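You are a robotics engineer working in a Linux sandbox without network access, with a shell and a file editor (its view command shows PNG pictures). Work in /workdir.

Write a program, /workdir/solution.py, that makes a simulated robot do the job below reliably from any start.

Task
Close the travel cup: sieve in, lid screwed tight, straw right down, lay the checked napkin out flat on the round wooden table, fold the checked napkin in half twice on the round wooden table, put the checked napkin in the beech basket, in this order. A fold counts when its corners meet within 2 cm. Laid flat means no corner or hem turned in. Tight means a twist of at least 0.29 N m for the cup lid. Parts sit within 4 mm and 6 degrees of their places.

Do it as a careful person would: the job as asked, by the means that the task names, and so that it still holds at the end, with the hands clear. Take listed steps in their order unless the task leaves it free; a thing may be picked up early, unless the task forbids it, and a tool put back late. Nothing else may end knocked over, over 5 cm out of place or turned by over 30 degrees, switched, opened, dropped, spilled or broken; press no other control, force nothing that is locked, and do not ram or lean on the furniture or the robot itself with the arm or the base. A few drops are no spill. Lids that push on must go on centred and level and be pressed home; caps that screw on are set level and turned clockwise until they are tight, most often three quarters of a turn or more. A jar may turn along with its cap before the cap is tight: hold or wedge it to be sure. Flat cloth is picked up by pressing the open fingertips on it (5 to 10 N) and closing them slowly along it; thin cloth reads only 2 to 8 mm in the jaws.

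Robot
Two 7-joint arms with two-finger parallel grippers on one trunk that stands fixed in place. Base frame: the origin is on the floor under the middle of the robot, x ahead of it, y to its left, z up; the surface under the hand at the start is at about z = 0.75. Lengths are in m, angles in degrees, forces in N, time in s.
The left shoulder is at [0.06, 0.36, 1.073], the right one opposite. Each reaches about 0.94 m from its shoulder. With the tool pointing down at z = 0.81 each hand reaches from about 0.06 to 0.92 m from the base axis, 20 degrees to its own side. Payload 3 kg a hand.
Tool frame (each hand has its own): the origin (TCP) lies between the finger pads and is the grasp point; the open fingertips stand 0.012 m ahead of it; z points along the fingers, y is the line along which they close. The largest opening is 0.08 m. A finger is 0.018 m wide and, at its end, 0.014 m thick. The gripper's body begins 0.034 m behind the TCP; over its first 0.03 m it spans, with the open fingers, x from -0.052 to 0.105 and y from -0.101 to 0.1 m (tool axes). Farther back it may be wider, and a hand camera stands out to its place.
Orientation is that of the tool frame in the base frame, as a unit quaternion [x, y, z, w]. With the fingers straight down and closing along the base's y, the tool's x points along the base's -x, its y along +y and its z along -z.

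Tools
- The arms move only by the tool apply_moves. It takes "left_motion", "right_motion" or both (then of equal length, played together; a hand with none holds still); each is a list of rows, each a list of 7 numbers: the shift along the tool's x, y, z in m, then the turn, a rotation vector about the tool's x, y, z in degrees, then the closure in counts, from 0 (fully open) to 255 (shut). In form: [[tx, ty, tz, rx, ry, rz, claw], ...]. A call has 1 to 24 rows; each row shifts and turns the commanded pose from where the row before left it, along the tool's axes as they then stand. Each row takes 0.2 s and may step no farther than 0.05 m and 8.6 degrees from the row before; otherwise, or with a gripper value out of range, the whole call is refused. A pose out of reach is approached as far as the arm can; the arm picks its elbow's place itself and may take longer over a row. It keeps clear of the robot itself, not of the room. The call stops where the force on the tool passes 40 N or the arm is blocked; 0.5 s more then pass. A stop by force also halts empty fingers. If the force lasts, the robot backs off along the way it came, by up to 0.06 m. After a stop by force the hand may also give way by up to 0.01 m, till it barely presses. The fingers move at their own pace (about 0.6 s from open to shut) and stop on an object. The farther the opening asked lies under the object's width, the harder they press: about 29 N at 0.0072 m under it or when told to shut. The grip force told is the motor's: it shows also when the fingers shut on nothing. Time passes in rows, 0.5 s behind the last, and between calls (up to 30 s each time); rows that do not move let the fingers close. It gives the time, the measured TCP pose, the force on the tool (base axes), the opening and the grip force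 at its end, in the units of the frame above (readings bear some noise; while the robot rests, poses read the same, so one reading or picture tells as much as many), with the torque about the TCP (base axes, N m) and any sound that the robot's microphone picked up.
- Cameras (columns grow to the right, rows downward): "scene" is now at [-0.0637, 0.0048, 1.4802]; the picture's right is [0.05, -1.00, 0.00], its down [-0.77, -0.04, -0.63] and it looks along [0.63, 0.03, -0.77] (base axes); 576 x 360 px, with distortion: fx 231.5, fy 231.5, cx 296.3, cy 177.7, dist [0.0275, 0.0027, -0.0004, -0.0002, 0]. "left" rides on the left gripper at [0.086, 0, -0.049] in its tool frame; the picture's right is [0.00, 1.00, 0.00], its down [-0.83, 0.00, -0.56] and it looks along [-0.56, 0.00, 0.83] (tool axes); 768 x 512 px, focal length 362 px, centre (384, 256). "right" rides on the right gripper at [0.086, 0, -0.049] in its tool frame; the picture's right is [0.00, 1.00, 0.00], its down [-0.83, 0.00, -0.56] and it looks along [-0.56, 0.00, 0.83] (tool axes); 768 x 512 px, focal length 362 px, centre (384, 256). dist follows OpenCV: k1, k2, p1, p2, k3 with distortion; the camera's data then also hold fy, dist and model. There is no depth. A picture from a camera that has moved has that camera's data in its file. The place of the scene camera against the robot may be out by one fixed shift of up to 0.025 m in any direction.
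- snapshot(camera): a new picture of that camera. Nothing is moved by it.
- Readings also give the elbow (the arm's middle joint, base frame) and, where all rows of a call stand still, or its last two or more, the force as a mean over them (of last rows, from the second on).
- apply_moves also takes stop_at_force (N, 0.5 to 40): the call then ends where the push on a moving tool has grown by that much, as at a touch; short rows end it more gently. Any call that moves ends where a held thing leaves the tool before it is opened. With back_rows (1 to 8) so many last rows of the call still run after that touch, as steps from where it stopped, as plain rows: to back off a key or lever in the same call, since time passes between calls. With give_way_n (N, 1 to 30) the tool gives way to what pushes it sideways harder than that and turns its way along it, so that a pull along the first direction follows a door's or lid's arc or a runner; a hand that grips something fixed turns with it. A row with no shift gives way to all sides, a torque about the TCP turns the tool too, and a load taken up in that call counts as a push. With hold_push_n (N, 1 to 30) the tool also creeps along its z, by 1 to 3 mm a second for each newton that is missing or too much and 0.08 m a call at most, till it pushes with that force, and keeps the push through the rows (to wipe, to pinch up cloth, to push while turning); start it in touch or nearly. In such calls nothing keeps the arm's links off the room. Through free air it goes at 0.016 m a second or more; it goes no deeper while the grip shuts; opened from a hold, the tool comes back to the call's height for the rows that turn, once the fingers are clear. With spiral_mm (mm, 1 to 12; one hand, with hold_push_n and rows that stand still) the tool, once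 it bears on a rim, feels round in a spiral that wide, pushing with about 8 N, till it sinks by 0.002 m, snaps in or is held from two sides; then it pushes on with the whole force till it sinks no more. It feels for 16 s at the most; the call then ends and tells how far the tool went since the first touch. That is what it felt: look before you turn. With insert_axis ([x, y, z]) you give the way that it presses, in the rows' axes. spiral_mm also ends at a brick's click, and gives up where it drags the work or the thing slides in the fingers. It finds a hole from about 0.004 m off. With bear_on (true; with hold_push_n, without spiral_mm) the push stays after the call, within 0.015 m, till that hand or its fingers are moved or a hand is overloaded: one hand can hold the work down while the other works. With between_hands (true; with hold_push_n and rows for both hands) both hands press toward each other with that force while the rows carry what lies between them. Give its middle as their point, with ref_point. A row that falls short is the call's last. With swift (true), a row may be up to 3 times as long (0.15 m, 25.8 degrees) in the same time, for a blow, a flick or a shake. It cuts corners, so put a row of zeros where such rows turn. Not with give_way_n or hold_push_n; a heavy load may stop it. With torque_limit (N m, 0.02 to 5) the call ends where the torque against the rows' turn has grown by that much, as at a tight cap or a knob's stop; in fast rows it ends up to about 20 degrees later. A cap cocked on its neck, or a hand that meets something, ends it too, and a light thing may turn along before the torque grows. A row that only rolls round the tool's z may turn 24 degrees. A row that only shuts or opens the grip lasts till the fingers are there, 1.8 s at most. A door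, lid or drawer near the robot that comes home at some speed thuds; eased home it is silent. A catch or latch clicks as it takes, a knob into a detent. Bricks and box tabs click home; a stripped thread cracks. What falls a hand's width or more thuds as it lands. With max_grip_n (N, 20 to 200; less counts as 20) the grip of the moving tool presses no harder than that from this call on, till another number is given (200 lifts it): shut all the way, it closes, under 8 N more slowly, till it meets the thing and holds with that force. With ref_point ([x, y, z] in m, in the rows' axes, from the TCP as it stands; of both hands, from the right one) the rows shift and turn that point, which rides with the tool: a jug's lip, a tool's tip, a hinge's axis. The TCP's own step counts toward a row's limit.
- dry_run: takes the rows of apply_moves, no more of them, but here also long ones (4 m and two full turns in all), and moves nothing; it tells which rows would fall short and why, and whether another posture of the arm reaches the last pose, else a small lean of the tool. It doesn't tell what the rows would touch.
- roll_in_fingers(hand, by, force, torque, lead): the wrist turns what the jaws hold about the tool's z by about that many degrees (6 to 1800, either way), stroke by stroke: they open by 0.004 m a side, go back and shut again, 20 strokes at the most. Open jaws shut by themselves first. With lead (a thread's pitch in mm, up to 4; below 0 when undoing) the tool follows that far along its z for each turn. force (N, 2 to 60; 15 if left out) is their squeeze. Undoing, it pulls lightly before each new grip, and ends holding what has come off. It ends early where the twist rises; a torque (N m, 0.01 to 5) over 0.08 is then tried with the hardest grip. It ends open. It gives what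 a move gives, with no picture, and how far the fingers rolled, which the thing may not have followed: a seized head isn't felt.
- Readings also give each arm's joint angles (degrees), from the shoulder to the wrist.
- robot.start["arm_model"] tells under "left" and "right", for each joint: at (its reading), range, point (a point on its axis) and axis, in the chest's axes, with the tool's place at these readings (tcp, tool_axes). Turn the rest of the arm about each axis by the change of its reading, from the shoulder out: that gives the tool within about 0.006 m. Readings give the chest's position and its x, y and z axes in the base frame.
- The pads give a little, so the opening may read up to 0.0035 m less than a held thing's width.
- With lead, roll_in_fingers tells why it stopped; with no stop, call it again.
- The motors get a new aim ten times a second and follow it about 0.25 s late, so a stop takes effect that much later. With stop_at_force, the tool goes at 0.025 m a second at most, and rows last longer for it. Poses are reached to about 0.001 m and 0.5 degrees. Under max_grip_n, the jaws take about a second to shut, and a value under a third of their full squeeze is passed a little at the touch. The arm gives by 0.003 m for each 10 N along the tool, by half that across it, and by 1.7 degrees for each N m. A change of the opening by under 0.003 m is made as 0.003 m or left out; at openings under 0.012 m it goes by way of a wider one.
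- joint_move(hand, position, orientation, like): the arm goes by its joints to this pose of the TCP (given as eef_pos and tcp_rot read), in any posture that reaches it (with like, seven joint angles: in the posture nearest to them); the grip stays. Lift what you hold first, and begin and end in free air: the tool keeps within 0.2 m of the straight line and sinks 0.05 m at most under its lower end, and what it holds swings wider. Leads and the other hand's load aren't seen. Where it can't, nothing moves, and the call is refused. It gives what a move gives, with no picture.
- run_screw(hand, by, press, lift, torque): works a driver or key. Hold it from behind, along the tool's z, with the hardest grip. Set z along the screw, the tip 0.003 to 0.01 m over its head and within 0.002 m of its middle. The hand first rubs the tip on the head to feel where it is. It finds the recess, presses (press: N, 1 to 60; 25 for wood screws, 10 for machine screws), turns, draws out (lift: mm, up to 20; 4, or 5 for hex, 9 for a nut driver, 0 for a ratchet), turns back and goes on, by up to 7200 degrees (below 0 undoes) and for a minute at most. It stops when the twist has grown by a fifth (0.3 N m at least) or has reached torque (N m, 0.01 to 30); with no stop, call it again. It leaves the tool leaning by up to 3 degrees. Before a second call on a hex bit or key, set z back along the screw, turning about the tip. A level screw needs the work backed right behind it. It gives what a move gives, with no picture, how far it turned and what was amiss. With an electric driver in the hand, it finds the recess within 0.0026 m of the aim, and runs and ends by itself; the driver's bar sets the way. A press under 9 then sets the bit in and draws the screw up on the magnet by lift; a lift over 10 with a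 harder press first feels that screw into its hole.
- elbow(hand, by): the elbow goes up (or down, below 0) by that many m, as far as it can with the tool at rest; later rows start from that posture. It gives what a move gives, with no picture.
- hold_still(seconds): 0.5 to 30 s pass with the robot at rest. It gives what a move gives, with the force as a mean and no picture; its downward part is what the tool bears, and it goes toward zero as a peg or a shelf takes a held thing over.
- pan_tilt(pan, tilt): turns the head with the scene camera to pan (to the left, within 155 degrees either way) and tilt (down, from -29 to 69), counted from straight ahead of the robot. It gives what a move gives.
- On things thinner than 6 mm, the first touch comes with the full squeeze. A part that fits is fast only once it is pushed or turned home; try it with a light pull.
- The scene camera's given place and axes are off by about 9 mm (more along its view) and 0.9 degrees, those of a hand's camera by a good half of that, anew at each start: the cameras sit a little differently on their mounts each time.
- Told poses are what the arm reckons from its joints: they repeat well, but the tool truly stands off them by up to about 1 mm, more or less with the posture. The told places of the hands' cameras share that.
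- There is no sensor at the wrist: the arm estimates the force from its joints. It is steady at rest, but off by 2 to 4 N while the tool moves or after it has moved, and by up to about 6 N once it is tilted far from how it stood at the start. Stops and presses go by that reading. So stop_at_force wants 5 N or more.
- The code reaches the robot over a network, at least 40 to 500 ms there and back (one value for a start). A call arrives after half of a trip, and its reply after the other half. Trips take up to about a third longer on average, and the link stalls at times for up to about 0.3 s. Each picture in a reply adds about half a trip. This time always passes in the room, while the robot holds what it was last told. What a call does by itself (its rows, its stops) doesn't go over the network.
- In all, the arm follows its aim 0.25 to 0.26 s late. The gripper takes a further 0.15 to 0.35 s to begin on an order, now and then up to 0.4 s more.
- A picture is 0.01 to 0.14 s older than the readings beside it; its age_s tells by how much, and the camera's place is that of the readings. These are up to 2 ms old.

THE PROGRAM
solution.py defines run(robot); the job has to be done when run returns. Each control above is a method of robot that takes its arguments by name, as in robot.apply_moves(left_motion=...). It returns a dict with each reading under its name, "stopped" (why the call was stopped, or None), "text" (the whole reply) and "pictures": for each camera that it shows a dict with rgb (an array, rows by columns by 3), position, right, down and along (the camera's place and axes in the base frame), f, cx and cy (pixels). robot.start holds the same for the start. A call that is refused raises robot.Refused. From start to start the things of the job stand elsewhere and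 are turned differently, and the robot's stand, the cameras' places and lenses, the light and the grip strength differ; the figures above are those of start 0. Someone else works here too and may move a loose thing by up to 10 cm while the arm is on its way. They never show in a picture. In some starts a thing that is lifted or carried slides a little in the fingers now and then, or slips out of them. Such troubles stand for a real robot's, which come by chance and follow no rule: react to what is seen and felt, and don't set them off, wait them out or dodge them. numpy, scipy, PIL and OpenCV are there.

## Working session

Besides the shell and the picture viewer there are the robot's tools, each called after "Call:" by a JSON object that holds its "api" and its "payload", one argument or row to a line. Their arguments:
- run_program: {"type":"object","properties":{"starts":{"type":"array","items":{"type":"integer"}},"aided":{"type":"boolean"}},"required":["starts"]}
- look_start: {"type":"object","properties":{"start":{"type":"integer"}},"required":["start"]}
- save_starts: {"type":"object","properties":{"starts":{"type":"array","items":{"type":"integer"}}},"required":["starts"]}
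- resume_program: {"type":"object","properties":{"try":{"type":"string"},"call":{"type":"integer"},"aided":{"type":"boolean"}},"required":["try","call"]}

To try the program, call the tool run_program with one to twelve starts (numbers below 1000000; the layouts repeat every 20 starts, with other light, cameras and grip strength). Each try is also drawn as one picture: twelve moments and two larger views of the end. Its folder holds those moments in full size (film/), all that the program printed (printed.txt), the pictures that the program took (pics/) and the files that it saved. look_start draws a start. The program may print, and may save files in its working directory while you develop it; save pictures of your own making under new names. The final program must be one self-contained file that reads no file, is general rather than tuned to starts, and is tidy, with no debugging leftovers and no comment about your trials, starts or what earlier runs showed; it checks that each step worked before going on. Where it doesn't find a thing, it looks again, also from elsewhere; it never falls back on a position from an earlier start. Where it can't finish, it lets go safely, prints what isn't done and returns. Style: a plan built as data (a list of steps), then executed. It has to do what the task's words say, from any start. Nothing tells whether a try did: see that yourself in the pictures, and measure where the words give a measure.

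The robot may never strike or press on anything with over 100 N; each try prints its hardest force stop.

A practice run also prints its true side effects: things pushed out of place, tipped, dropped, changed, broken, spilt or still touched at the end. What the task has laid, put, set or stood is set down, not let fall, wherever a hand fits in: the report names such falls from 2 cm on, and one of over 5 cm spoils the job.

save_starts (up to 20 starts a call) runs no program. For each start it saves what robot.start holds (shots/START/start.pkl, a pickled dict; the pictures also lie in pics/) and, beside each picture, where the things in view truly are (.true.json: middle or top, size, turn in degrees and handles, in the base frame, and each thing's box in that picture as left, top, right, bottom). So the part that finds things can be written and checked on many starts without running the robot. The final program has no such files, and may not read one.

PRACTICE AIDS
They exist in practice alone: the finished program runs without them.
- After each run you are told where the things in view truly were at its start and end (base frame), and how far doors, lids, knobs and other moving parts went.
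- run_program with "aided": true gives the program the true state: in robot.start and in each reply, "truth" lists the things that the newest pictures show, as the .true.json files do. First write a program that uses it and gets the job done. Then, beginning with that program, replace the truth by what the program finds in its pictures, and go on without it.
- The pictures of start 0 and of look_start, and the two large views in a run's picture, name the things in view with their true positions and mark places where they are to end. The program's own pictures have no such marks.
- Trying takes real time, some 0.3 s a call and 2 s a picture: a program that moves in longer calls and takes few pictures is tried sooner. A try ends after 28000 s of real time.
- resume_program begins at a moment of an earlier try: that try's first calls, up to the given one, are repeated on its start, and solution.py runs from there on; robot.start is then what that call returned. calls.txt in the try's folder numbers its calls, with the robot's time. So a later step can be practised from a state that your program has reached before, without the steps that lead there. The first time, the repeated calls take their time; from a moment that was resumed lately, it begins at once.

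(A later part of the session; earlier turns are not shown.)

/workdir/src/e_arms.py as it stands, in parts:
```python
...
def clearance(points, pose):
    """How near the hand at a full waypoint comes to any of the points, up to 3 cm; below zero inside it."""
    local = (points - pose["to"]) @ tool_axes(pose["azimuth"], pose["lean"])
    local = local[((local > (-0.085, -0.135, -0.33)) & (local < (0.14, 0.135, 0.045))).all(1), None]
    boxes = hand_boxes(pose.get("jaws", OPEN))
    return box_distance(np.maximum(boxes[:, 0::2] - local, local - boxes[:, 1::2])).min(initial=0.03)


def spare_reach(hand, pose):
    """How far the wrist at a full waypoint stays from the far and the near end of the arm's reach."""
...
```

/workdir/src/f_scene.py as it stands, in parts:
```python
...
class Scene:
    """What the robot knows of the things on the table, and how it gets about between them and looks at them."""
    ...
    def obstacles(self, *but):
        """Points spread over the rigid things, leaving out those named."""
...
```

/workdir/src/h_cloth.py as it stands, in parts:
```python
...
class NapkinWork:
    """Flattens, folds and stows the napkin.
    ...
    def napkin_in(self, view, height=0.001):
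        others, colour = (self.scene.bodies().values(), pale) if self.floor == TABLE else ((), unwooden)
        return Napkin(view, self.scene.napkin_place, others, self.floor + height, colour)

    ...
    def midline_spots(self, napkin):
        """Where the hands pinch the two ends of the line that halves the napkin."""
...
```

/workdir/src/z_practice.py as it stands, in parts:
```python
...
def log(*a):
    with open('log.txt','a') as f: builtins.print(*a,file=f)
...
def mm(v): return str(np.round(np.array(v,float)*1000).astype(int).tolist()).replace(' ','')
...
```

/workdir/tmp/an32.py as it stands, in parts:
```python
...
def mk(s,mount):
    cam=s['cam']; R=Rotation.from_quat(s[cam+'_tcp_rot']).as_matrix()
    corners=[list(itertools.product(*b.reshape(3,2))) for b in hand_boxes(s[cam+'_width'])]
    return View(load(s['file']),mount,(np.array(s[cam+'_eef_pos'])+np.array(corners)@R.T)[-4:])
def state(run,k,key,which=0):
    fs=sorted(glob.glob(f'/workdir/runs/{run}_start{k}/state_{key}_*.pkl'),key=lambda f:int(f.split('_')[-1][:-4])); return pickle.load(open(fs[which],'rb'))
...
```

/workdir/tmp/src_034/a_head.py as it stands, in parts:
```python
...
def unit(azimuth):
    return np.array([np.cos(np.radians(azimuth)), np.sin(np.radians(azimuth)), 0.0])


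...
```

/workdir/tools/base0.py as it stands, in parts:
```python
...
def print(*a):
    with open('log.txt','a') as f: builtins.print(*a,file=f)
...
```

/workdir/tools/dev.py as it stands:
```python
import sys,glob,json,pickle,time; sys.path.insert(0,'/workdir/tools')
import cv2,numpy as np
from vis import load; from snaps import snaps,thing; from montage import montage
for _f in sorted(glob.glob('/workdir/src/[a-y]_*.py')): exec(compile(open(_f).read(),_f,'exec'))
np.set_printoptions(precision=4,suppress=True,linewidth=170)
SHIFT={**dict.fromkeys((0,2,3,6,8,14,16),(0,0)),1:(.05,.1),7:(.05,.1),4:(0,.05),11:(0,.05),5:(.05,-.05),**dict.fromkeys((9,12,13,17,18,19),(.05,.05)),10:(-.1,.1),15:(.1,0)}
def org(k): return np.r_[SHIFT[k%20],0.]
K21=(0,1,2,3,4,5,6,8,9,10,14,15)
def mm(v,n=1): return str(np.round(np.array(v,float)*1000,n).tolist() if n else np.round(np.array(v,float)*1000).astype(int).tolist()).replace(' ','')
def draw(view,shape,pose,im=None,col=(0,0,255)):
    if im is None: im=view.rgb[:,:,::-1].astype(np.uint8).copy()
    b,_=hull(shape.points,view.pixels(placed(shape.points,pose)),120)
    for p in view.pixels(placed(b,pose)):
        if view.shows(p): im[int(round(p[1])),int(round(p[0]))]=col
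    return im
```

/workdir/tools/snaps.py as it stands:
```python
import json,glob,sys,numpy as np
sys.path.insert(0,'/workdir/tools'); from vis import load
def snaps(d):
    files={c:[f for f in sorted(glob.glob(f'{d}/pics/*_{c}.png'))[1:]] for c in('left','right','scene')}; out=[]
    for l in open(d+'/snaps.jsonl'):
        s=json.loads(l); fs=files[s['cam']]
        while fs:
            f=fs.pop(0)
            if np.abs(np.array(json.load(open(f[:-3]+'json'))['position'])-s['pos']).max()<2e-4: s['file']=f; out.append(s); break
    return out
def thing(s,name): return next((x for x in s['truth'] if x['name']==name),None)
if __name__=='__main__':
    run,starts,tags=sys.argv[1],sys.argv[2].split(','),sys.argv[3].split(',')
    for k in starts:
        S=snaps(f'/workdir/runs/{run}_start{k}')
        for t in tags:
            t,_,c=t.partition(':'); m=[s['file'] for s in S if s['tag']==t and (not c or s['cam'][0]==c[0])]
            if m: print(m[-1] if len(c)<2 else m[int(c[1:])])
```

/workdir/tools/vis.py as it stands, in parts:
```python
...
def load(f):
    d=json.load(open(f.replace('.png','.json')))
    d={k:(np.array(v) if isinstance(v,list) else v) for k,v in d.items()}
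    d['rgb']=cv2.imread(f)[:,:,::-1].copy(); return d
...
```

View /workdir/tmp/m.png

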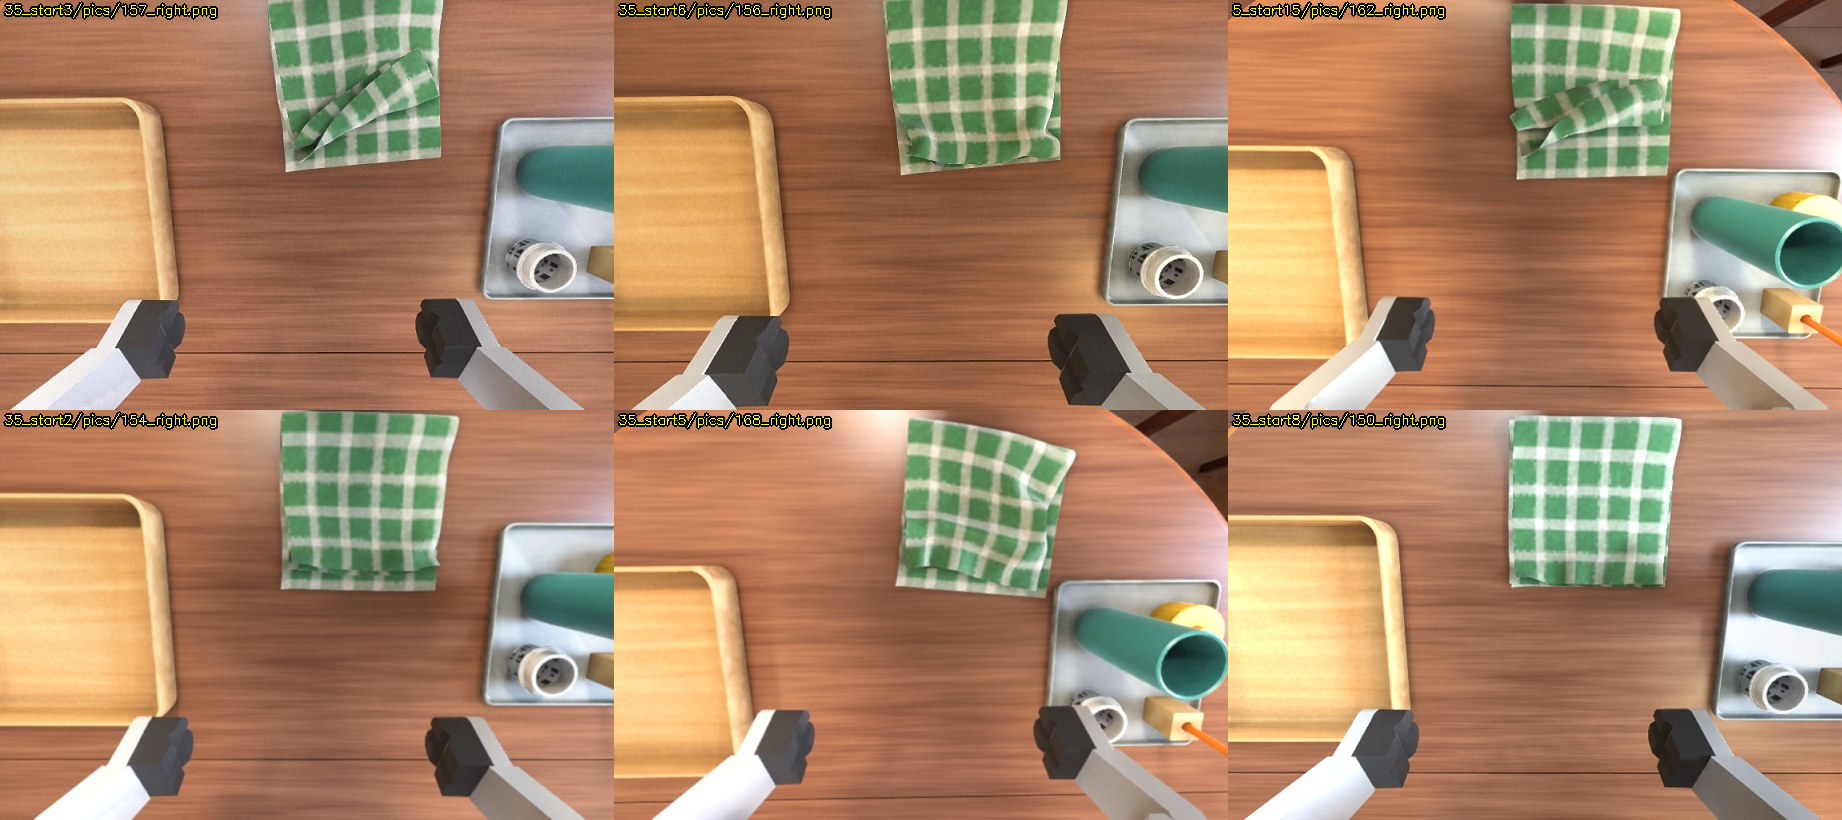

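```bash
cd /workdir; cat > tmp/crop1.py <<'E'
import sys; sys.path.insert(0,'/workdir/tools')
from snaps import snaps
import cv2,numpy as np,json
def crop(s,half=110,scale=2.6):
    im=cv2.imread(s['file']); J=json.load(open(s['file'][:-3]+'json')); x=next(x for x in s['truth'] if 'napkin' in x['name'])
    P=np.array(x['own_corners']); c=(P.mean(0)+np.array(x['centre']))/2
    def px(p):
        d=p-np.array(J['position']); return np.array([d@J['right'],d@J['down']])/(d@J['along'])*J['f']+[J['cx'],J['cy']]
    m=px(c); M=np.array([[scale,0,scale*(half-m[0])],[0,scale,scale*(half-m[1])]])
    o=cv2.warpAffine(im,M,(int(2*half*scale),)*2,flags=cv2.INTER_CUBIC)
    for n,p in zip('ABCD',P):
        q=M@np.r_[px(p),1]; cv2.circle(o,tuple(int(v) for v in q),3,(0,0,255),-1); cv2.putText(o,n,(int(q[0])+4,int(q[1])+14),0,.5,(255,0,0),2)
    cv2.putText(o,s['file'].split('/')[-3][4:]+' '+str(s['call']),(4,16),0,.55,(0,255,255),2)
    return o
if __name__=='__main__':
    run,cols=sys.argv[1],int(sys.argv[2]); T=[]
    for a in sys.argv[3:]:
        k,c=a.split(':'); S=snaps(f'/workdir/runs/{run}_start{k}')
        for x in c.split(','):
            if x.isdigit(): T+=[crop(s) for s in S if s['call']==int(x)]
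            else:
                t,_,i=x.partition('@'); m=[s for s in S if t in s['tag']]
                T+=[crop(s) for s in (m if not i else [m[int(i)]] if -len(m)<=int(i)<len(m) else [])]
    while len(T)%cols: T.append(np.zeros_like(T[0]))
    cv2.imwrite('/workdir/tmp/m.png',np.vstack([np.hstack(T[i:i+cols]) for i in range(0,len(T),cols)]))
E
python3 tmp/crop1.py 035 3 3:is_folded_twice@1 6:is_folded_twice@1 15:is_folded_twice@1 2:is_folded_twice@1 5:is_folded_twice@1 4:is_folded_twice@1; for k in 0 2 3 4 5 6 8 15; do echo $k $(grep "take_up<scoop<fold_twice" runs/035_start$k/log.txt | grep -o "[lr]\[[^]]*\] F[^ ]* T[^ ]* w[0-9.]* g[0-9]*" | sed 's/\[[^]]*\] F[^ ]* T[^ ]*//' | tr '\n' ' '); done
```

```text
0 l w0.0057 g19 r w0.0064 g20 l w0.0032 g30 r w0.003 g29
2 l w0.0034 g20 r w0.013 g20 l w0.0028 g36 r w0.0034 g12
3 l w0.0017 g34 r w0.0036 g22 l w0.0017 g35 r w0.0032 g35
4 l w0.007 g20 r w0.0056 g20 l w0.0035 g22 r w0.0042 g17
5 l w0.0099 g5 r w0.0024 g34 l w0.0024 g43 r w0.0024 g33
6 l w0.0032 g22 r w0.0033 g22 l w0.003 g22 r w0.0031 g22
8 l w0.0062 g10 r w0.0064 g10 l w0.0039 g4 r w0.0041 g23
15 l w0.0061 g18 r w0.013 g18 l w0.0036 g36 r w0.0032 g12
```

View /workdir/tmp/m.png

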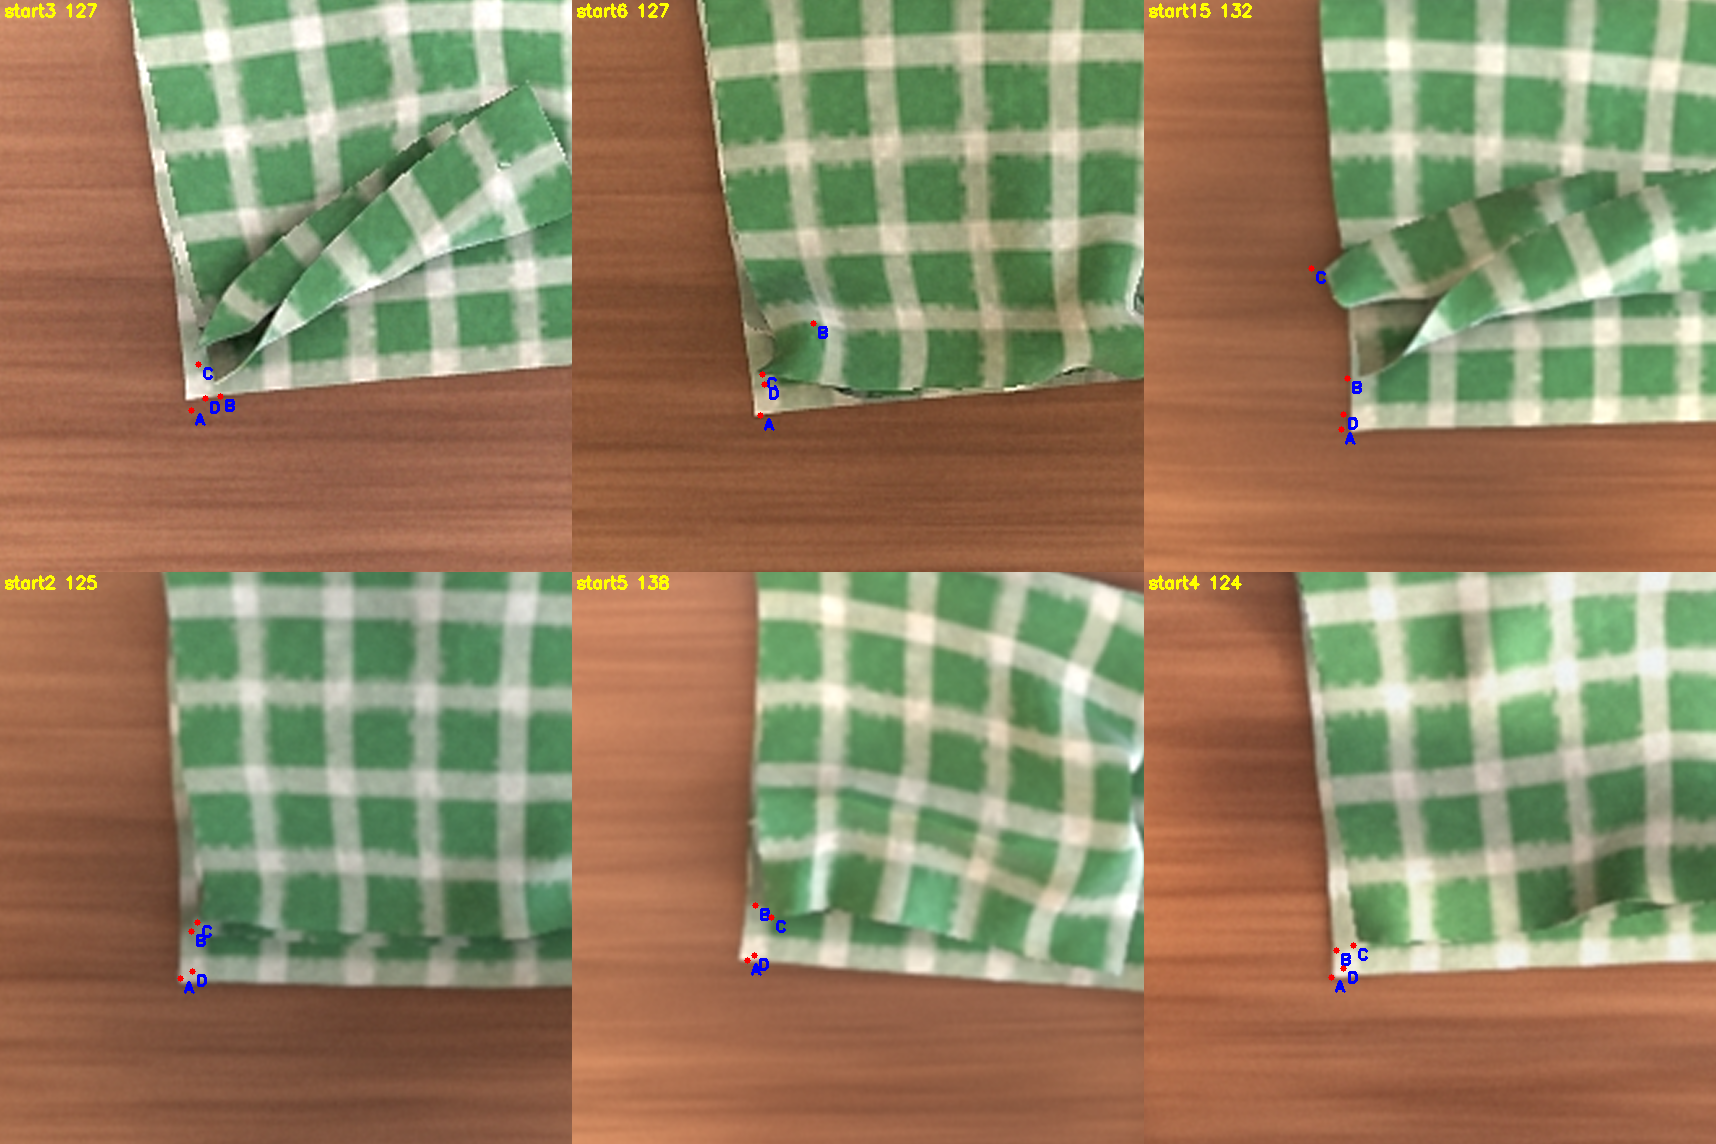

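```bash
cd /workdir; for k in 0 1 2 3 4 5 6 8 9 10 14 15; do echo "$k flat $(grep 'PIC.*is_flat' runs/035_start$k/log.txt | tail -1 | cut -d' ' -f5-) | F1 $(grep 'PIC.*is_folded_once' runs/035_start$k/log.txt | tail -1 | cut -d' ' -f5-)"; done; echo;  grep -n "" runs/035_start2/log.txt | sed -n '/STEP fold the napkin twice/,/STEP even out the napkin.s second/p' | cut -c1-250 | sed 's/ q\[[^]]*\]//g; s/ T[-0-9.]*//g' | tail -32
```

```text
0 flat [[724,-202,751],[716,-533,751],[388,-536,751],[393,-206,751]] 0.97 0.758 | F1 [[542,-195,751],[541,-526,751],[538,-535,751],[518,-199,751]] 0.52 0.764
1 flat [[732,-204,751],[722,-535,751],[394,-538,751],[397,-209,751]] 0.99 0.759 | F1 [[543,-194,751],[534,-527,751],[537,-519,751],[470,-202,751]] 0.49 0.772
2 flat [[723,-203,751],[713,-533,751],[383,-534,751],[391,-206,751]] 0.98 0.758 | F1 [[542,-199,751],[538,-530,752],[537,-538,751],[535,-202,751]] 0.51 0.764
3 flat [[714,-202,751],[708,-530,751],[382,-529,754],[382,-209,751]] 0.97 0.761 | F1 [[536,-196,751],[542,-529,752],[535,-533,752],[528,-201,751]] 0.51 0.763
4 flat [[727,-202,751],[719,-533,751],[390,-535,751],[393,-207,751]] 0.96 0.758 | F1 [[543,-197,751],[541,-531,751],[538,-538,751],[536,-202,751]] 0.51 0.764
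5 flat [[719,-200,751],[711,-531,751],[379,-532,751],[386,-204,751]] 0.97 0.757 | F1 [[540,-195,751],[540,-528,751],[537,-538,751],[537,-201,751]] 0.51 0.763
6 flat [[712,-201,751],[705,-534,751],[378,-533,751],[381,-212,751]] 0.98 0.761 | F1 [[544,-196,751],[540,-526,760],[538,-526,759],[540,-210,751]] 0.5 0.768
8 flat [[723,-203,751],[714,-533,751],[384,-534,751],[391,-206,751]] 0.98 0.757 | F1 [[546,-197,751],[542,-530,751],[539,-539,751],[541,-205,751]] 0.5 0.765
9 flat [[723,-201,751],[715,-531,751],[386,-535,751],[390,-204,751]] 0.99 0.757 | F1 [[542,-198,751],[530,-532,751],[525,-540,751],[535,-203,751]] 0.5 0.765
10 flat [[729,-203,751],[718,-534,751],[388,-534,751],[396,-206,751]] 0.96 0.759 | F1 [[569,-196,751],[566,-530,751],[561,-539,751],[561,-202,751]] 0.51 0.766
14 flat [[727,-202,751],[716,-533,751],[387,-533,751],[396,-206,751]] 0.96 0.758 | F1 
15 flat [[712,-200,751],[704,-532,751],[376,-534,751],[380,-205,751]] 0.98 0.758 | F1 [[542,-197,751],[541,-530,751],[538,-539,751],[539,-203,751]] 0.52 0.763

110:#96 PIC right look<fold_twice<_run_code [[705,-412,751],[378,-425,752],[369,-425,751],[702,-406,751]] 0.51 0.763
111:#97 t203 travel<look<fold_twice r[587,-336,1142] F[1,0,1] w0.08 g0 
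112:#98 PIC right look<fold_twice<_run_code [[705,-412,751],[378,-425,752],[369,-425,751],[702,-406,751]] 0.51 0.763
113:#99 t208 travel<set_elbow<fold_twice r[469,-459,1000] F[0,0,0] w0.08 g0 
114:#100 t212 swing<set_elbow<fold_twice r[470,-460,1000] F[0,0,1] w0.08 g0 
115:#101 t214 travel<land<take_up r[391,-415,834] F[1,1,0] w0.08 g0 
116:#102 t217 travel<land<take_up l[384,-268,835] F[1,0,0] w0.08 g0 
117:#103 t218 land<take_up<scoop l[385,-268,768] F[1,0,1] w0.08 g0 r[391,-416,766] F[1,-1,-1] w0.08 g0 
118:#104 t220 land<take_up<scoop l[385,-269,763] F[0,1,8] w0.08 g0 r[391,-416,764] F[1,-2,8] w0.08 g0 
119:#105 t224 take_up<scoop<fold_twice l[421,-269,763] F[-2,0,13] w0.0034 g20 r[428,-413,764] F[-4,0,14] w0.013 g20 
120:#106 t226 take_up<scoop<fold_twice l[422,-266,774] F[1,1,0] w0.0028 g36 r[428,-414,776] F[0,0,0] w0.0034 g12 
121:#107 t231 fold_twice<_run_code<_run_module_as_main l[512,-260,796] F[1,1,1] w0.0028 g36 r[518,-407,797] F[0,1,0] w0.0034 g11 
122:#108 t232 fold_twice<_run_code<_run_module_as_main l[512,-260,796] F[1,1,1] w0.0028 g36 r[518,-407,797] F[0,1,0] w0.0034 g11 
123:#109 PIC left fold_twice<_run_code<_run_module_as_main [[626,-418,751],[518,-412,795],[518,-408,794],[623,-412,751]] 0.28 0.812
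124:#110 PIC right fold_twice<_run_code<_run_module_as_main [[626,-418,751],[518,-412,795],[518,-408,794],[623,-412,751]] 0.28 0.812
125:#111 t234 lay_flap<fold_twice<_run_code l[558,-259,769] F[0,0,0] w0.0028 g35 r[554,-405,770] F[1,0,-1] w0.0034 g12 
126:#112 t235 lay_flap<fold_twice<_run_code l[559,-260,765] F[-1,4,8] w0.0028 g36 r[554,-405,767] F[0,-1,6] w0.0034 g11 
127:#113 t238 lay_flap<fold_twice<_run_code l[598,-261,768] F[0,0,8] w0.08 g0 r[593,-406,769] F[-1,0,7] w0.0797 g0 
128:#114 t241 lay_flap<fold_twice<_run_code l[534,-258,767] F[0,1,4] w0.0043 g0 r[528,-405,768] F[0,0,2] w0.005 g0 
129:#115 t243 lay_flap<fold_twice<_run_code l[534,-258,767] F[-1,0,5] w0.0043 g0 r[529,-404,768] F[2,0,6] w0.0037 g0 
130:#116 t246 lay_flap<fold_twice<_run_code l[571,-260,767] F[-1,1,4] w0.08 g0 r[566,-405,769] F[-1,0,6] w0.08 g0 
131:#117 t247 lay_flap<fold_twice<_run_code l[572,-259,805] F[2,1,1] w0.08 g0 r[566,-405,807] F[1,0,-2] w0.08 g0 
132:#118 t249 lift_off<lay_flap<fold_twice l[552,-224,945] F[1,-1,0] w0.08 g0 r[545,-440,947] F[0,-1,0] w0.08 g0 
133:#119 t252 travel<keep_left_clear<look l[399,45,1000] F[1,1,0] w0.08 g0 
134:#120 t253 travel<set_elbow<look r[469,-461,1000] F[0,0,0] w0.08 g0 
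135:#121 t258 swing<set_elbow<look r[470,-460,1000] F[1,-2,0] w0.08 g0 
136:#122 t263 travel<look<packet r[657,-392,990] F[2,-1,1] w0.08 g0 
137:#123 PIC right look<packet<is_folded_twice [[625,-420,751],[603,-412,763],[599,-409,766],[622,-415,751]] 0.25 0.767
138:#124 t265 travel<look<packet r[595,-335,1046] F[1,0,0] w0.08 g0 
139:#125 PIC right look<packet<is_folded_twice [[625,-420,751],[603,-412,763],[599,-409,766],[622,-415,751]] 0.25 0.767
140:SAY F2 32 [3,-5,0],[-19,3,12],[-23,6,15] 0.767 [622,-415]
141:STEP even out the napkin's second fold 125
```

```bash
cd /workdir; cat > tmp/an36.py <<'E'
import sys; sys.path.insert(0,'/workdir/tools')
from snaps import snaps
import cv2,numpy as np
T=[]
for k in (0,2,3,4,5,6,8,15):
    S=[s for s in snaps(f'/workdir/runs/035_start{k}') if s['tag'].startswith('fold_twice')]
    s=S[-1]; x=next(x for x in s['truth'] if 'napkin' in x['name']); P=np.array(x['own_corners']); t=np.array(s['right_eef_pos'])
    print(k,np.round(1000*(P[1:3]-t)).tolist(),round(1000*(x['top_z']-t[2])),s['left_width'],s['right_width'])
    for s in S:
        im=cv2.imread(s['file'])[150:430,244:524]; im=cv2.resize(im,None,fx=1.6,fy=1.6,interpolation=cv2.INTER_CUBIC); cv2.putText(im,f"{k} {s['cam']}",(4,16),0,.6,(0,255,255),2); T.append(im)
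cv2.imwrite('tmp/m.png',np.vstack([np.hstack(T[i:i+4]) for i in range(0,len(T),4)]))
E
python3 tmp/an36.py
```

```text
0 [[-0.0, -5.0, -1.0], [1.0, -5.0, -13.0]] 26 0.0032 0.003
2 [[-0.0, -5.0, -2.0], [-0.0, -1.0, -3.0]] 15 0.0028 0.0034
3 [[0.0, -14.0, -13.0], [0.0, -9.0, -5.0]] 38 0.0017 0.0032
4 [[-0.0, -10.0, -10.0], [-0.0, -6.0, -13.0]] 20 0.0035 0.0042
5 [[0.0, 0.0, -4.0], [0.0, 0.0, -9.0]] 22 0.0024 0.0024
6 [[0.0, -6.0, -12.0], [0.0, -2.0, -13.0]] 19 0.003 0.0031
8 [[0.0, -11.0, -12.0], [1.0, -9.0, -14.0]] 22 0.0039 0.0041
15 [[-0.0, -9.0, -9.0], [1.0, -9.0, -10.0]] 13 0.0036 0.0032
```

View /workdir/tmp/m.png

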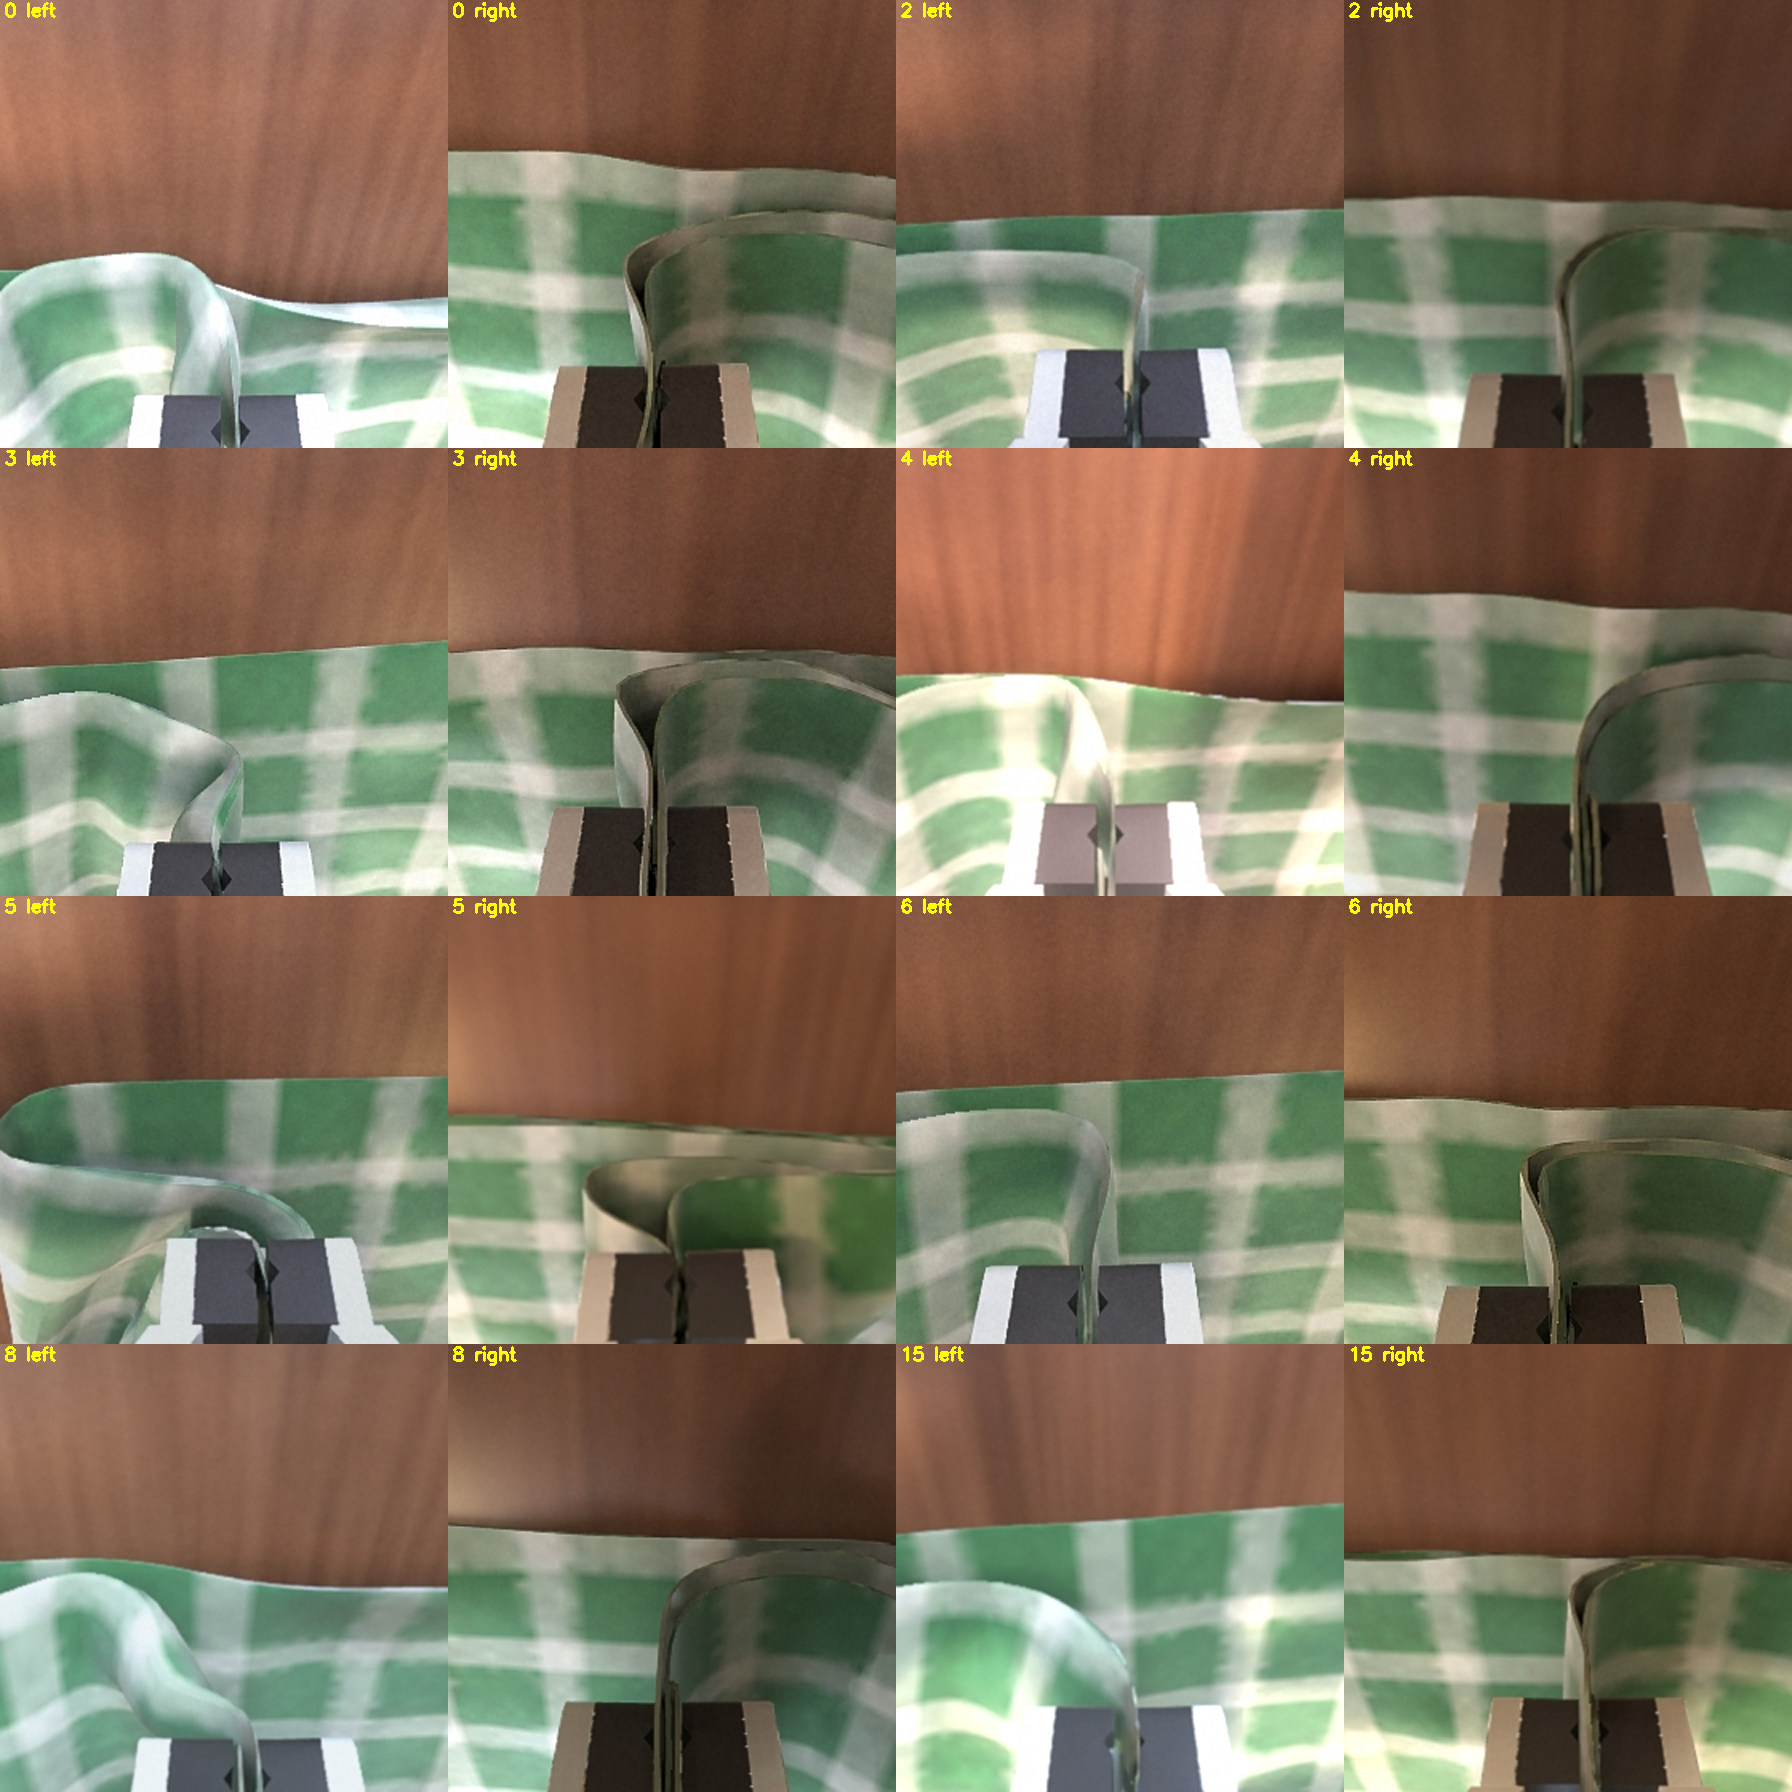

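```bash
cd /workdir; cat src/f_scene.py; python3 - <<'E'
import sys,json; sys.path.insert(0,'/workdir/tmp')
from an32 import *
for k in (0,1,2,3,4,5,6,8,9,10,14,15):
    S=[json.loads(l) for l in open(f'/workdir/runs/035_start{k}/snaps.jsonl')]; O=org(k); last=None; out=[]
    for s in S:
        c=next((x for x in s['truth'] if x['name'].split()[-1]=='cup'),None)
        if c:
            p=np.array(c['centre'])[:2]-O[:2]
            if last is None or np.abs(p-last).max()>.003: out.append(f"#{s['call']} {s['tag'][:22]} {mm(p)}"); last=p
    st=state('035',k,'once')['scene']
    pre=[l for l in open(f'/workdir/runs/035_start{k}/log.txt') if 'slide<fold_once' in l and 'land' not in l]
    print(k,out,'est cup',mm(st['poses']['cup'][:2]-O[:2]),'tray',mm(st['poses']['tray'][:2]-O[:2]),'pre',[l.split()[3] for l in pre][:1])
E
```

```text
# ---------------------------------------------------------------- the scene

class Scene:
    """What the robot knows of the things on the table, and how it gets about between them and looks at them."""

    def __init__(self, arms):
        self.arms = arms
        self.mounts = {hand: np.zeros(6) for hand in HANDS}
        self.poses = {}
        self.in_cup = ["cup"]
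        self.napkin_place = None

    def place(self, name):
        return self.poses[name][:3].copy()

    def view(self, hand):
        picture = self.arms.robot.snapshot(camera=hand)["pictures"][hand]
        return View(picture, self.mounts[hand], self.arms.bodies(hand)[-4:])

    def view_from(self, hand, waypoint):
        self.travel(hand, within_reach(hand, waypoint), dict(rows=2))
        return self.view(hand)

    def bodies(self):
        """The rigid things as convex bodies."""
        solids = {"cup": circles((0.031, 0.02), (0.028, -CUP_HEIGHT), count=18),
                  "sieve": circles((0.027, 0.0), (0.027, -SIEVE_HEIGHT), count=18),
                  "lid": circles((0.008, LID_HEIGHT - LID_SKIRT), (0.031, 0.0), (0.031, -LID_SKIRT), count=18),
                  "straw": circles((0.004, 0.0), (0.004, -STRAW_LENGTH), count=4),
                  "block": circles((0.018, 0.0), (0.018, -0.04), count=8),
                  "tray": SHAPES["tray"].points * [1.01, 1.01, 1],
                  "basket": SHAPES["basket"].points * [1.015, 1.015, 1]}
        return {name: placed(solid, self.poses[name]) for name, solid in solids.items() if name in self.poses}

    def obstacles(self, *but):
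        """Points spread over the rigid things, leaving out those named."""
        points = [np.array([[0.0, 0.0, -1.0]])]
        for name, body in self.bodies().items():
            if name in TURNS and name not in but:
                rim = body[body[:, 2] > body[:, 2].max() - 0.001]
                points.append(hull(rim, rim[:, :2], 80)[0])
            elif name not in but:
                ring = len(body) // (3 if name == "lid" else 2)
                levels = int(np.ptp(body[:, 2]) / 0.012) + 2
                top, bottom = body[-2 * ring:-ring], body[-ring:]
                points += [body, *np.linspace(top, bottom, levels), *np.linspace(top, top.mean(0), 3)]
        return np.vstack(points)

    def free(self, points, overhang=0.0):
        """How far the points of the table's top lie from the tray, the basket and the table's edge."""
        gaps = [TABLE_RADIUS - 0.012 + overhang - length((points - self.place("table"))[..., :2])]
        for name in ("tray", "basket"):
            pose, half = self.poses[name], SHAPES[name].points[:, :2].max(0)
            beyond = np.abs((points - pose[:3]) @ np.stack([unit(pose[5]), unit(pose[5] + 90)], 1)) - half + 0.01
            gaps.append(box_distance(beyond) - 0.01)
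        return np.min(gaps, 0)

    def travel(self, hand, waypoint, *then, **options):
        """Take an empty hand to a waypoint: up as far as the things in the way ask, across, and down."""
        arms = self.arms
        other = arms.bodies(HANDS[hand == "left"]).reshape(-1, 3)
        points, start = np.vstack([self.obstacles(), other]), arms.aim[hand]
        goal = arms.waypoint(arms.advanced(hand, start, waypoint))
        for height in (0.84, 0.90, 0.98, 1.05):
            way = [dict(z=max(start[2], height)), dict(goal, z=max(goal["to"][2], height))]
            across = [aim for aim in arms.paths({hand: way}, 0.02, 5)[hand] if aim[2] > min(way[0]["z"], way[1]["z"]) - 1e-6]
            if min(clearance(points, arms.waypoint(aim)) for aim in across) > 0.02:
                break
        arms.go(hand, *way, goal, *then, **options)

    def first_glance(self):
        """Rough places of the cup and the napkin from the head's camera."""
        for attempt, pan in enumerate((None, 0, -30, 30)):
            if attempt:
                self.arms.move({hand: [dict(PARK[hand], to=(0.4, 0.5 * SIDE[hand], 1.15))] for hand in HANDS})
                self.arms.state = self.arms.robot.pan_tilt(pan=pan, tilt=50)
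            view = View(self.arms.robot.snapshot(camera="scene")["pictures"]["scene"])
            cup, napkin = blob(view, teal, 0.06, TABLE + 0.06), blob(view, green, 0.05, TABLE + 0.015)
            if cup is not None and napkin is not None:
                return cup, napkin
        raise Failed("the cup or the napkin is not to be seen")

    def calibrated_views(self, hand, sights):
        """Look from all these places and learn from the pictures how the hand's camera sits."""
        self.mounts[hand] = np.zeros(6)
        views = [self.view_from(hand, dict(sight, jaws=OPEN)) for sight in sights]
        pads = self.arms.place(hand) + PAD_PLACES @ self.arms.axes(hand).T
        self.mounts[hand], features = calibrate(views[::-1], pads)
        if features < 100:
            raise Failed(f"the {hand} camera finds too little to go by")
        return [View(view.picture, self.mounts[hand], view.fingers) for view in views]

    def survey(self):
        cup, napkin = self.first_glance()
        cup, napkin, between = at(cup, TABLE + 0.05), at(napkin, TABLE), at(0.7 * cup + 0.3 * napkin, TABLE + 0.04)
        self.napkin_place, self.poses = napkin, {}
        self.travel("left", PARK["left"])
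        views = self.calibrated_views("right", [
            looking_at(between, 0.32, 120), looking_at(cup, 0.31, 190, -15), looking_at(between, 0.36, 200, 20),
            looking_at(cup, 0.32, 270), looking_at(between, 0.33, 345, -10), looking_at(napkin, 0.36, 300),
            looking_at(napkin + (0.05, -0.08, 0), 0.42, 180, 24)])
        self.travel("right", PARK["right"])
        self.calibrated_views("left", [
            looking_at(cup, 0.33, 170, 0), looking_at(cup, 0.31, 125, -25), looking_at(cup, 0.32, 90, -10),
            looking_at(cup, 0.38, 55, -15), looking_at(cup + (0, 0.06, 0), 0.33, 10, -5)])
        self.travel("left", PARK["left"])
        for name in STANDING:
            found = find(views, name, *((napkin, 0.5) if name in ("basket", "table") else (cup, 0.2)))
            if found.support.max() >= 0.55:
                self.note(name, found.pose)

    def is_known(self):
        return all(name in self.poses for name in STANDING)

    def note(self, name, pose):
        """Record where a thing is, and with it whatever it holds or is held by."""
        self.poses[name] = pose
        if name in self.in_cup:
            for part in self.in_cup:
                self.poses[part][:2] = pose[:2]
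        elif name == "straw":
            self.poses["block"] = np.r_[at(pose, TRAY_FLOOR + 0.04), 0, 0, 0]

    def refind(self, views, name, reach=0.12, needed=0.55):
        """Bring a thing's pose up to date; returns whether the views show it."""
        found = find(views, name, self.place(name), reach, self.place(name)[2])
        if found.support.min() >= needed:
            self.note(name, found.pose)
        return found.support.min() >= needed

    def watch(self, view, name):
        """Look for a thing anew if the view shows its place and it no longer stands there."""
        pose, shape = self.poses[name], SHAPES[name]
        if view.shows(view.pixels(placed(shape.points, pose))).mean() > 0.6:
            if fit([view], shape, pose, [0.001, 0.001, 0, 0, 0, 0.3], (3, 2)).support[0] < 0.4:
                self.refind([view], name, needed=0.8)
0 ['#1 first_glance<survey<_r [611.0,-141.0]'] est cup [610.7,-141.6] tray [655.5,-101.8] pre []
1 ['#1 first_glance<survey<_r [611.0,-141.0]'] est cup [610.2,-140.3] tray [654.7,-100.1] pre ['r[351,-372,763]']
2 ['#1 first_glance<survey<_r [611.0,-141.0]', '#123 look<packet<is_folded_ [632.0,-135.0]'] est cup [611.3,-140.1] tray [656.3,-100.1] pre []
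3 ['#1 first_glance<survey<_r [611.0,-141.0]'] est cup [610.7,-141.2] tray [655.4,-101.1] pre []
4 ['#1 first_glance<survey<_r [611.0,-141.0]'] est cup [611.4,-140.5] tray [656.7,-100.8] pre []
5 ['#1 first_glance<survey<_r [611.0,-141.0]'] est cup [610.8,-141.0] tray [655.4,-101.3] pre ['r[357,-368,764]']
6 ['#1 first_glance<survey<_r [611.0,-141.0]'] est cup [610.8,-141.0] tray [655.5,-100.7] pre []
8 ['#1 first_glance<survey<_r [611.0,-141.0]'] est cup [611.3,-140.3] tray [656.2,-100.5] pre []
9 ['#1 first_glance<survey<_r [611.0,-141.0]'] est cup [610.7,-141.5] tray [655.4,-102.0] pre []
10 ['#1 first_glance<survey<_r [611.0,-141.0]'] est cup [611.2,-141.5] tray [656.2,-101.6] pre ['r[432,-369,764]']
14 ['#1 first_glance<survey<_r [611.0,-141.0]'] est cup [611.4,-140.6] tray [656.3,-100.9] pre ['r[420,-368,764]']
15 ['#1 first_glance<survey<_r [611.0,-141.0]'] est cup [611.3,-141.1] tray [656.4,-100.9] pre ['r[369,-367,763]']
```

```bash
cd /workdir; sed -n 288,297p src/h_cloth.py; cat tools/dev.py | head -30; cat > tmp/an37.py <<'E'
import sys,json; sys.path.insert(0,'/workdir/tmp')
from an32 import *
class A: pass
for k in (0,1,5,10,14,15):
    st=state('035',k,'once'); O=org(k); sc=Scene(None); sc.__dict__.update(st['scene']); n=NapkinWork(None,sc); n.__dict__.update(st['napkin'])
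    s=[s for s in snaps(f'/workdir/runs/035_start{k}') if 'is_flat' in s['tag']][-1]
    spots=n.midline_spots(n.napkin_in(mk(s,sc.mounts['right']))); ob=sc.obstacles(); f=unit(n.azimuth)
    print(k,round(n.azimuth,1),[mm(s['to']-O) for s in spots.values()])
    for name,fn in(('reachL',lambda b:spare_reach('left',dict(spots['left'],to=spots['left']['to']-b*f))),('clearL',lambda b:clearance(ob,dict(spots['left'],to=spots['left']['to']-b*f))),('clearR',lambda b:clearance(ob,dict(spots['right'],to=spots['right']['to']-b*f)))):
        print('  ',name,[round(1000*fn(b),1) for b in np.arange(0,.09,.01)])
E
python3 tmp/an37.py | sed 's/np.float64//g; s/[()]//g'
```

```text
        """The least room, in reach and from the things about, that the hands have at these waypoints."""
        return min(min(spare_reach(hand, pose), clearance(obstacles, pose))
                   for stage in stages for hand, pose in stage.items())

    def tent_curve(self, along, across, skew):
        """The keys by which the napkin, hanging from its midline, is laid down that far from the usual place."""
        azimuth, hang = self.azimuth + skew, HALF - self.PINCH_SPAN / 2 + 0.012
        end = self.lane(along - hang - 0.01, across)
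        slope = [(height + 0.02, height) for height in np.linspace(hang, 0.045, 6)]
        return [(end + ahead * unit(azimuth), TABLE + height, azimuth)
import sys,glob,json,pickle,time; sys.path.insert(0,'/workdir/tools')
import cv2,numpy as np
from vis import load; from snaps import snaps,thing; from montage import montage
for _f in sorted(glob.glob('/workdir/src/[a-y]_*.py')): exec(compile(open(_f).read(),_f,'exec'))
np.set_printoptions(precision=4,suppress=True,linewidth=170)
SHIFT={**dict.fromkeys((0,2,3,6,8,14,16),(0,0)),1:(.05,.1),7:(.05,.1),4:(0,.05),11:(0,.05),5:(.05,-.05),**dict.fromkeys((9,12,13,17,18,19),(.05,.05)),10:(-.1,.1),15:(.1,0)}
def org(k): return np.r_[SHIFT[k%20],0.]
K21=(0,1,2,3,4,5,6,8,9,10,14,15)
def mm(v,n=1): return str(np.round(np.array(v,float)*1000,n).tolist() if n else np.round(np.array(v,float)*1000).astype(int).tolist()).replace(' ','')
def draw(view,shape,pose,im=None,col=(0,0,255)):
    if im is None: im=view.rgb[:,:,::-1].astype(np.uint8).copy()
    b,_=hull(shape.points,view.pixels(placed(shape.points,pose)),120)
    for p in view.pixels(placed(b,pose)):
        if view.shows(p): im[int(round(p[1])),int(round(p[0]))]=col
    return im
0 -0.0 ['[556.7,-215.8,767.0]', '[550.7,-523.6,767.0]']
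   reachL [39.3, 45.7, 52.1, 58.3, 64.5, 70.6, 76.6, 82.6, 88.4]
   clearL [6.8, 12.7, 12.7, 12.9, 13.8, 15.1, 16.3, 19.8, 24.8]
   clearR [3.3, 3.4, 3.4, 3.4, 3.4, 4.2, 4.6, 10.4, 13.0]
1 0.0 ['[563.5,-215.8,767.0]', '[556.9,-522.0,767.0]']
   reachL [69.5, 77.0, 84.4, 91.7, 99.0, 106.2, 113.3, 120.4, 127.4]
   clearL [-0.7, 9.3, 14.4, 14.5, 14.7, 15.5, 16.6, 18.8, 22.1]
   clearR [2.9, 2.9, 2.7, 2.7, 2.8, 2.8, 3.9, 5.9, 10.8]
5 0.0 ['[550.7,-213.6,767.0]', '[544.6,-520.8,767.0]']
   reachL [-25.0, -18.5, -12.1, -5.8, 0.4, 6.6, 12.7, 18.7, 24.6]
   clearL [11.1, 11.2, 11.3, 11.7, 13.2, 13.8, 17.3, 21.1, 27.9]
   clearR [5.7, 5.7, 5.7, 5.8, 5.6, 6.3, 10.9, 13.0, 13.0]
10 0.0 ['[561.5,-214.3,767.0]', '[553.2,-522.5,767.0]']
   reachL [176.5, 182.8, 189.0, 195.1, 201.1, 207.0, 212.8, 218.4, 224.0]
   clearL [2.0, 11.8, 11.8, 11.8, 12.4, 13.4, 14.6, 18.2, 21.6]
   clearR [4.6, 4.6, 4.7, 4.7, 4.8, 5.5, 5.6, 10.1, 13.0]
14 0.1 ['[559.6,-212.7,767.0]', '[552.6,-520.3,767.0]']
   reachL [39.8, 46.3, 52.6, 58.9, 65.1, 71.3, 77.3, 83.3, 89.2]
   clearL [4.5, 10.5, 10.5, 10.8, 11.7, 13.1, 14.0, 17.5, 22.0]
   clearR [5.4, 5.5, 5.5, 5.5, 5.6, 6.3, 6.9, 11.2, 13.0]
15 -0.0 ['[545.4,-212.4,767.0]', '[539.7,-519.5,767.0]']
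   reachL [-18.4, -11.3, -4.3, 2.6, 9.5, 16.3, 23.0, 29.7, 36.2]
   clearL [10.4, 10.4, 10.7, 11.1, 12.1, 14.5, 17.7, 24.0, 30.0]
   clearR [5.5, 5.5, 5.6, 5.6, 6.3, 7.9, 11.8, 13.0, 13.0]
```

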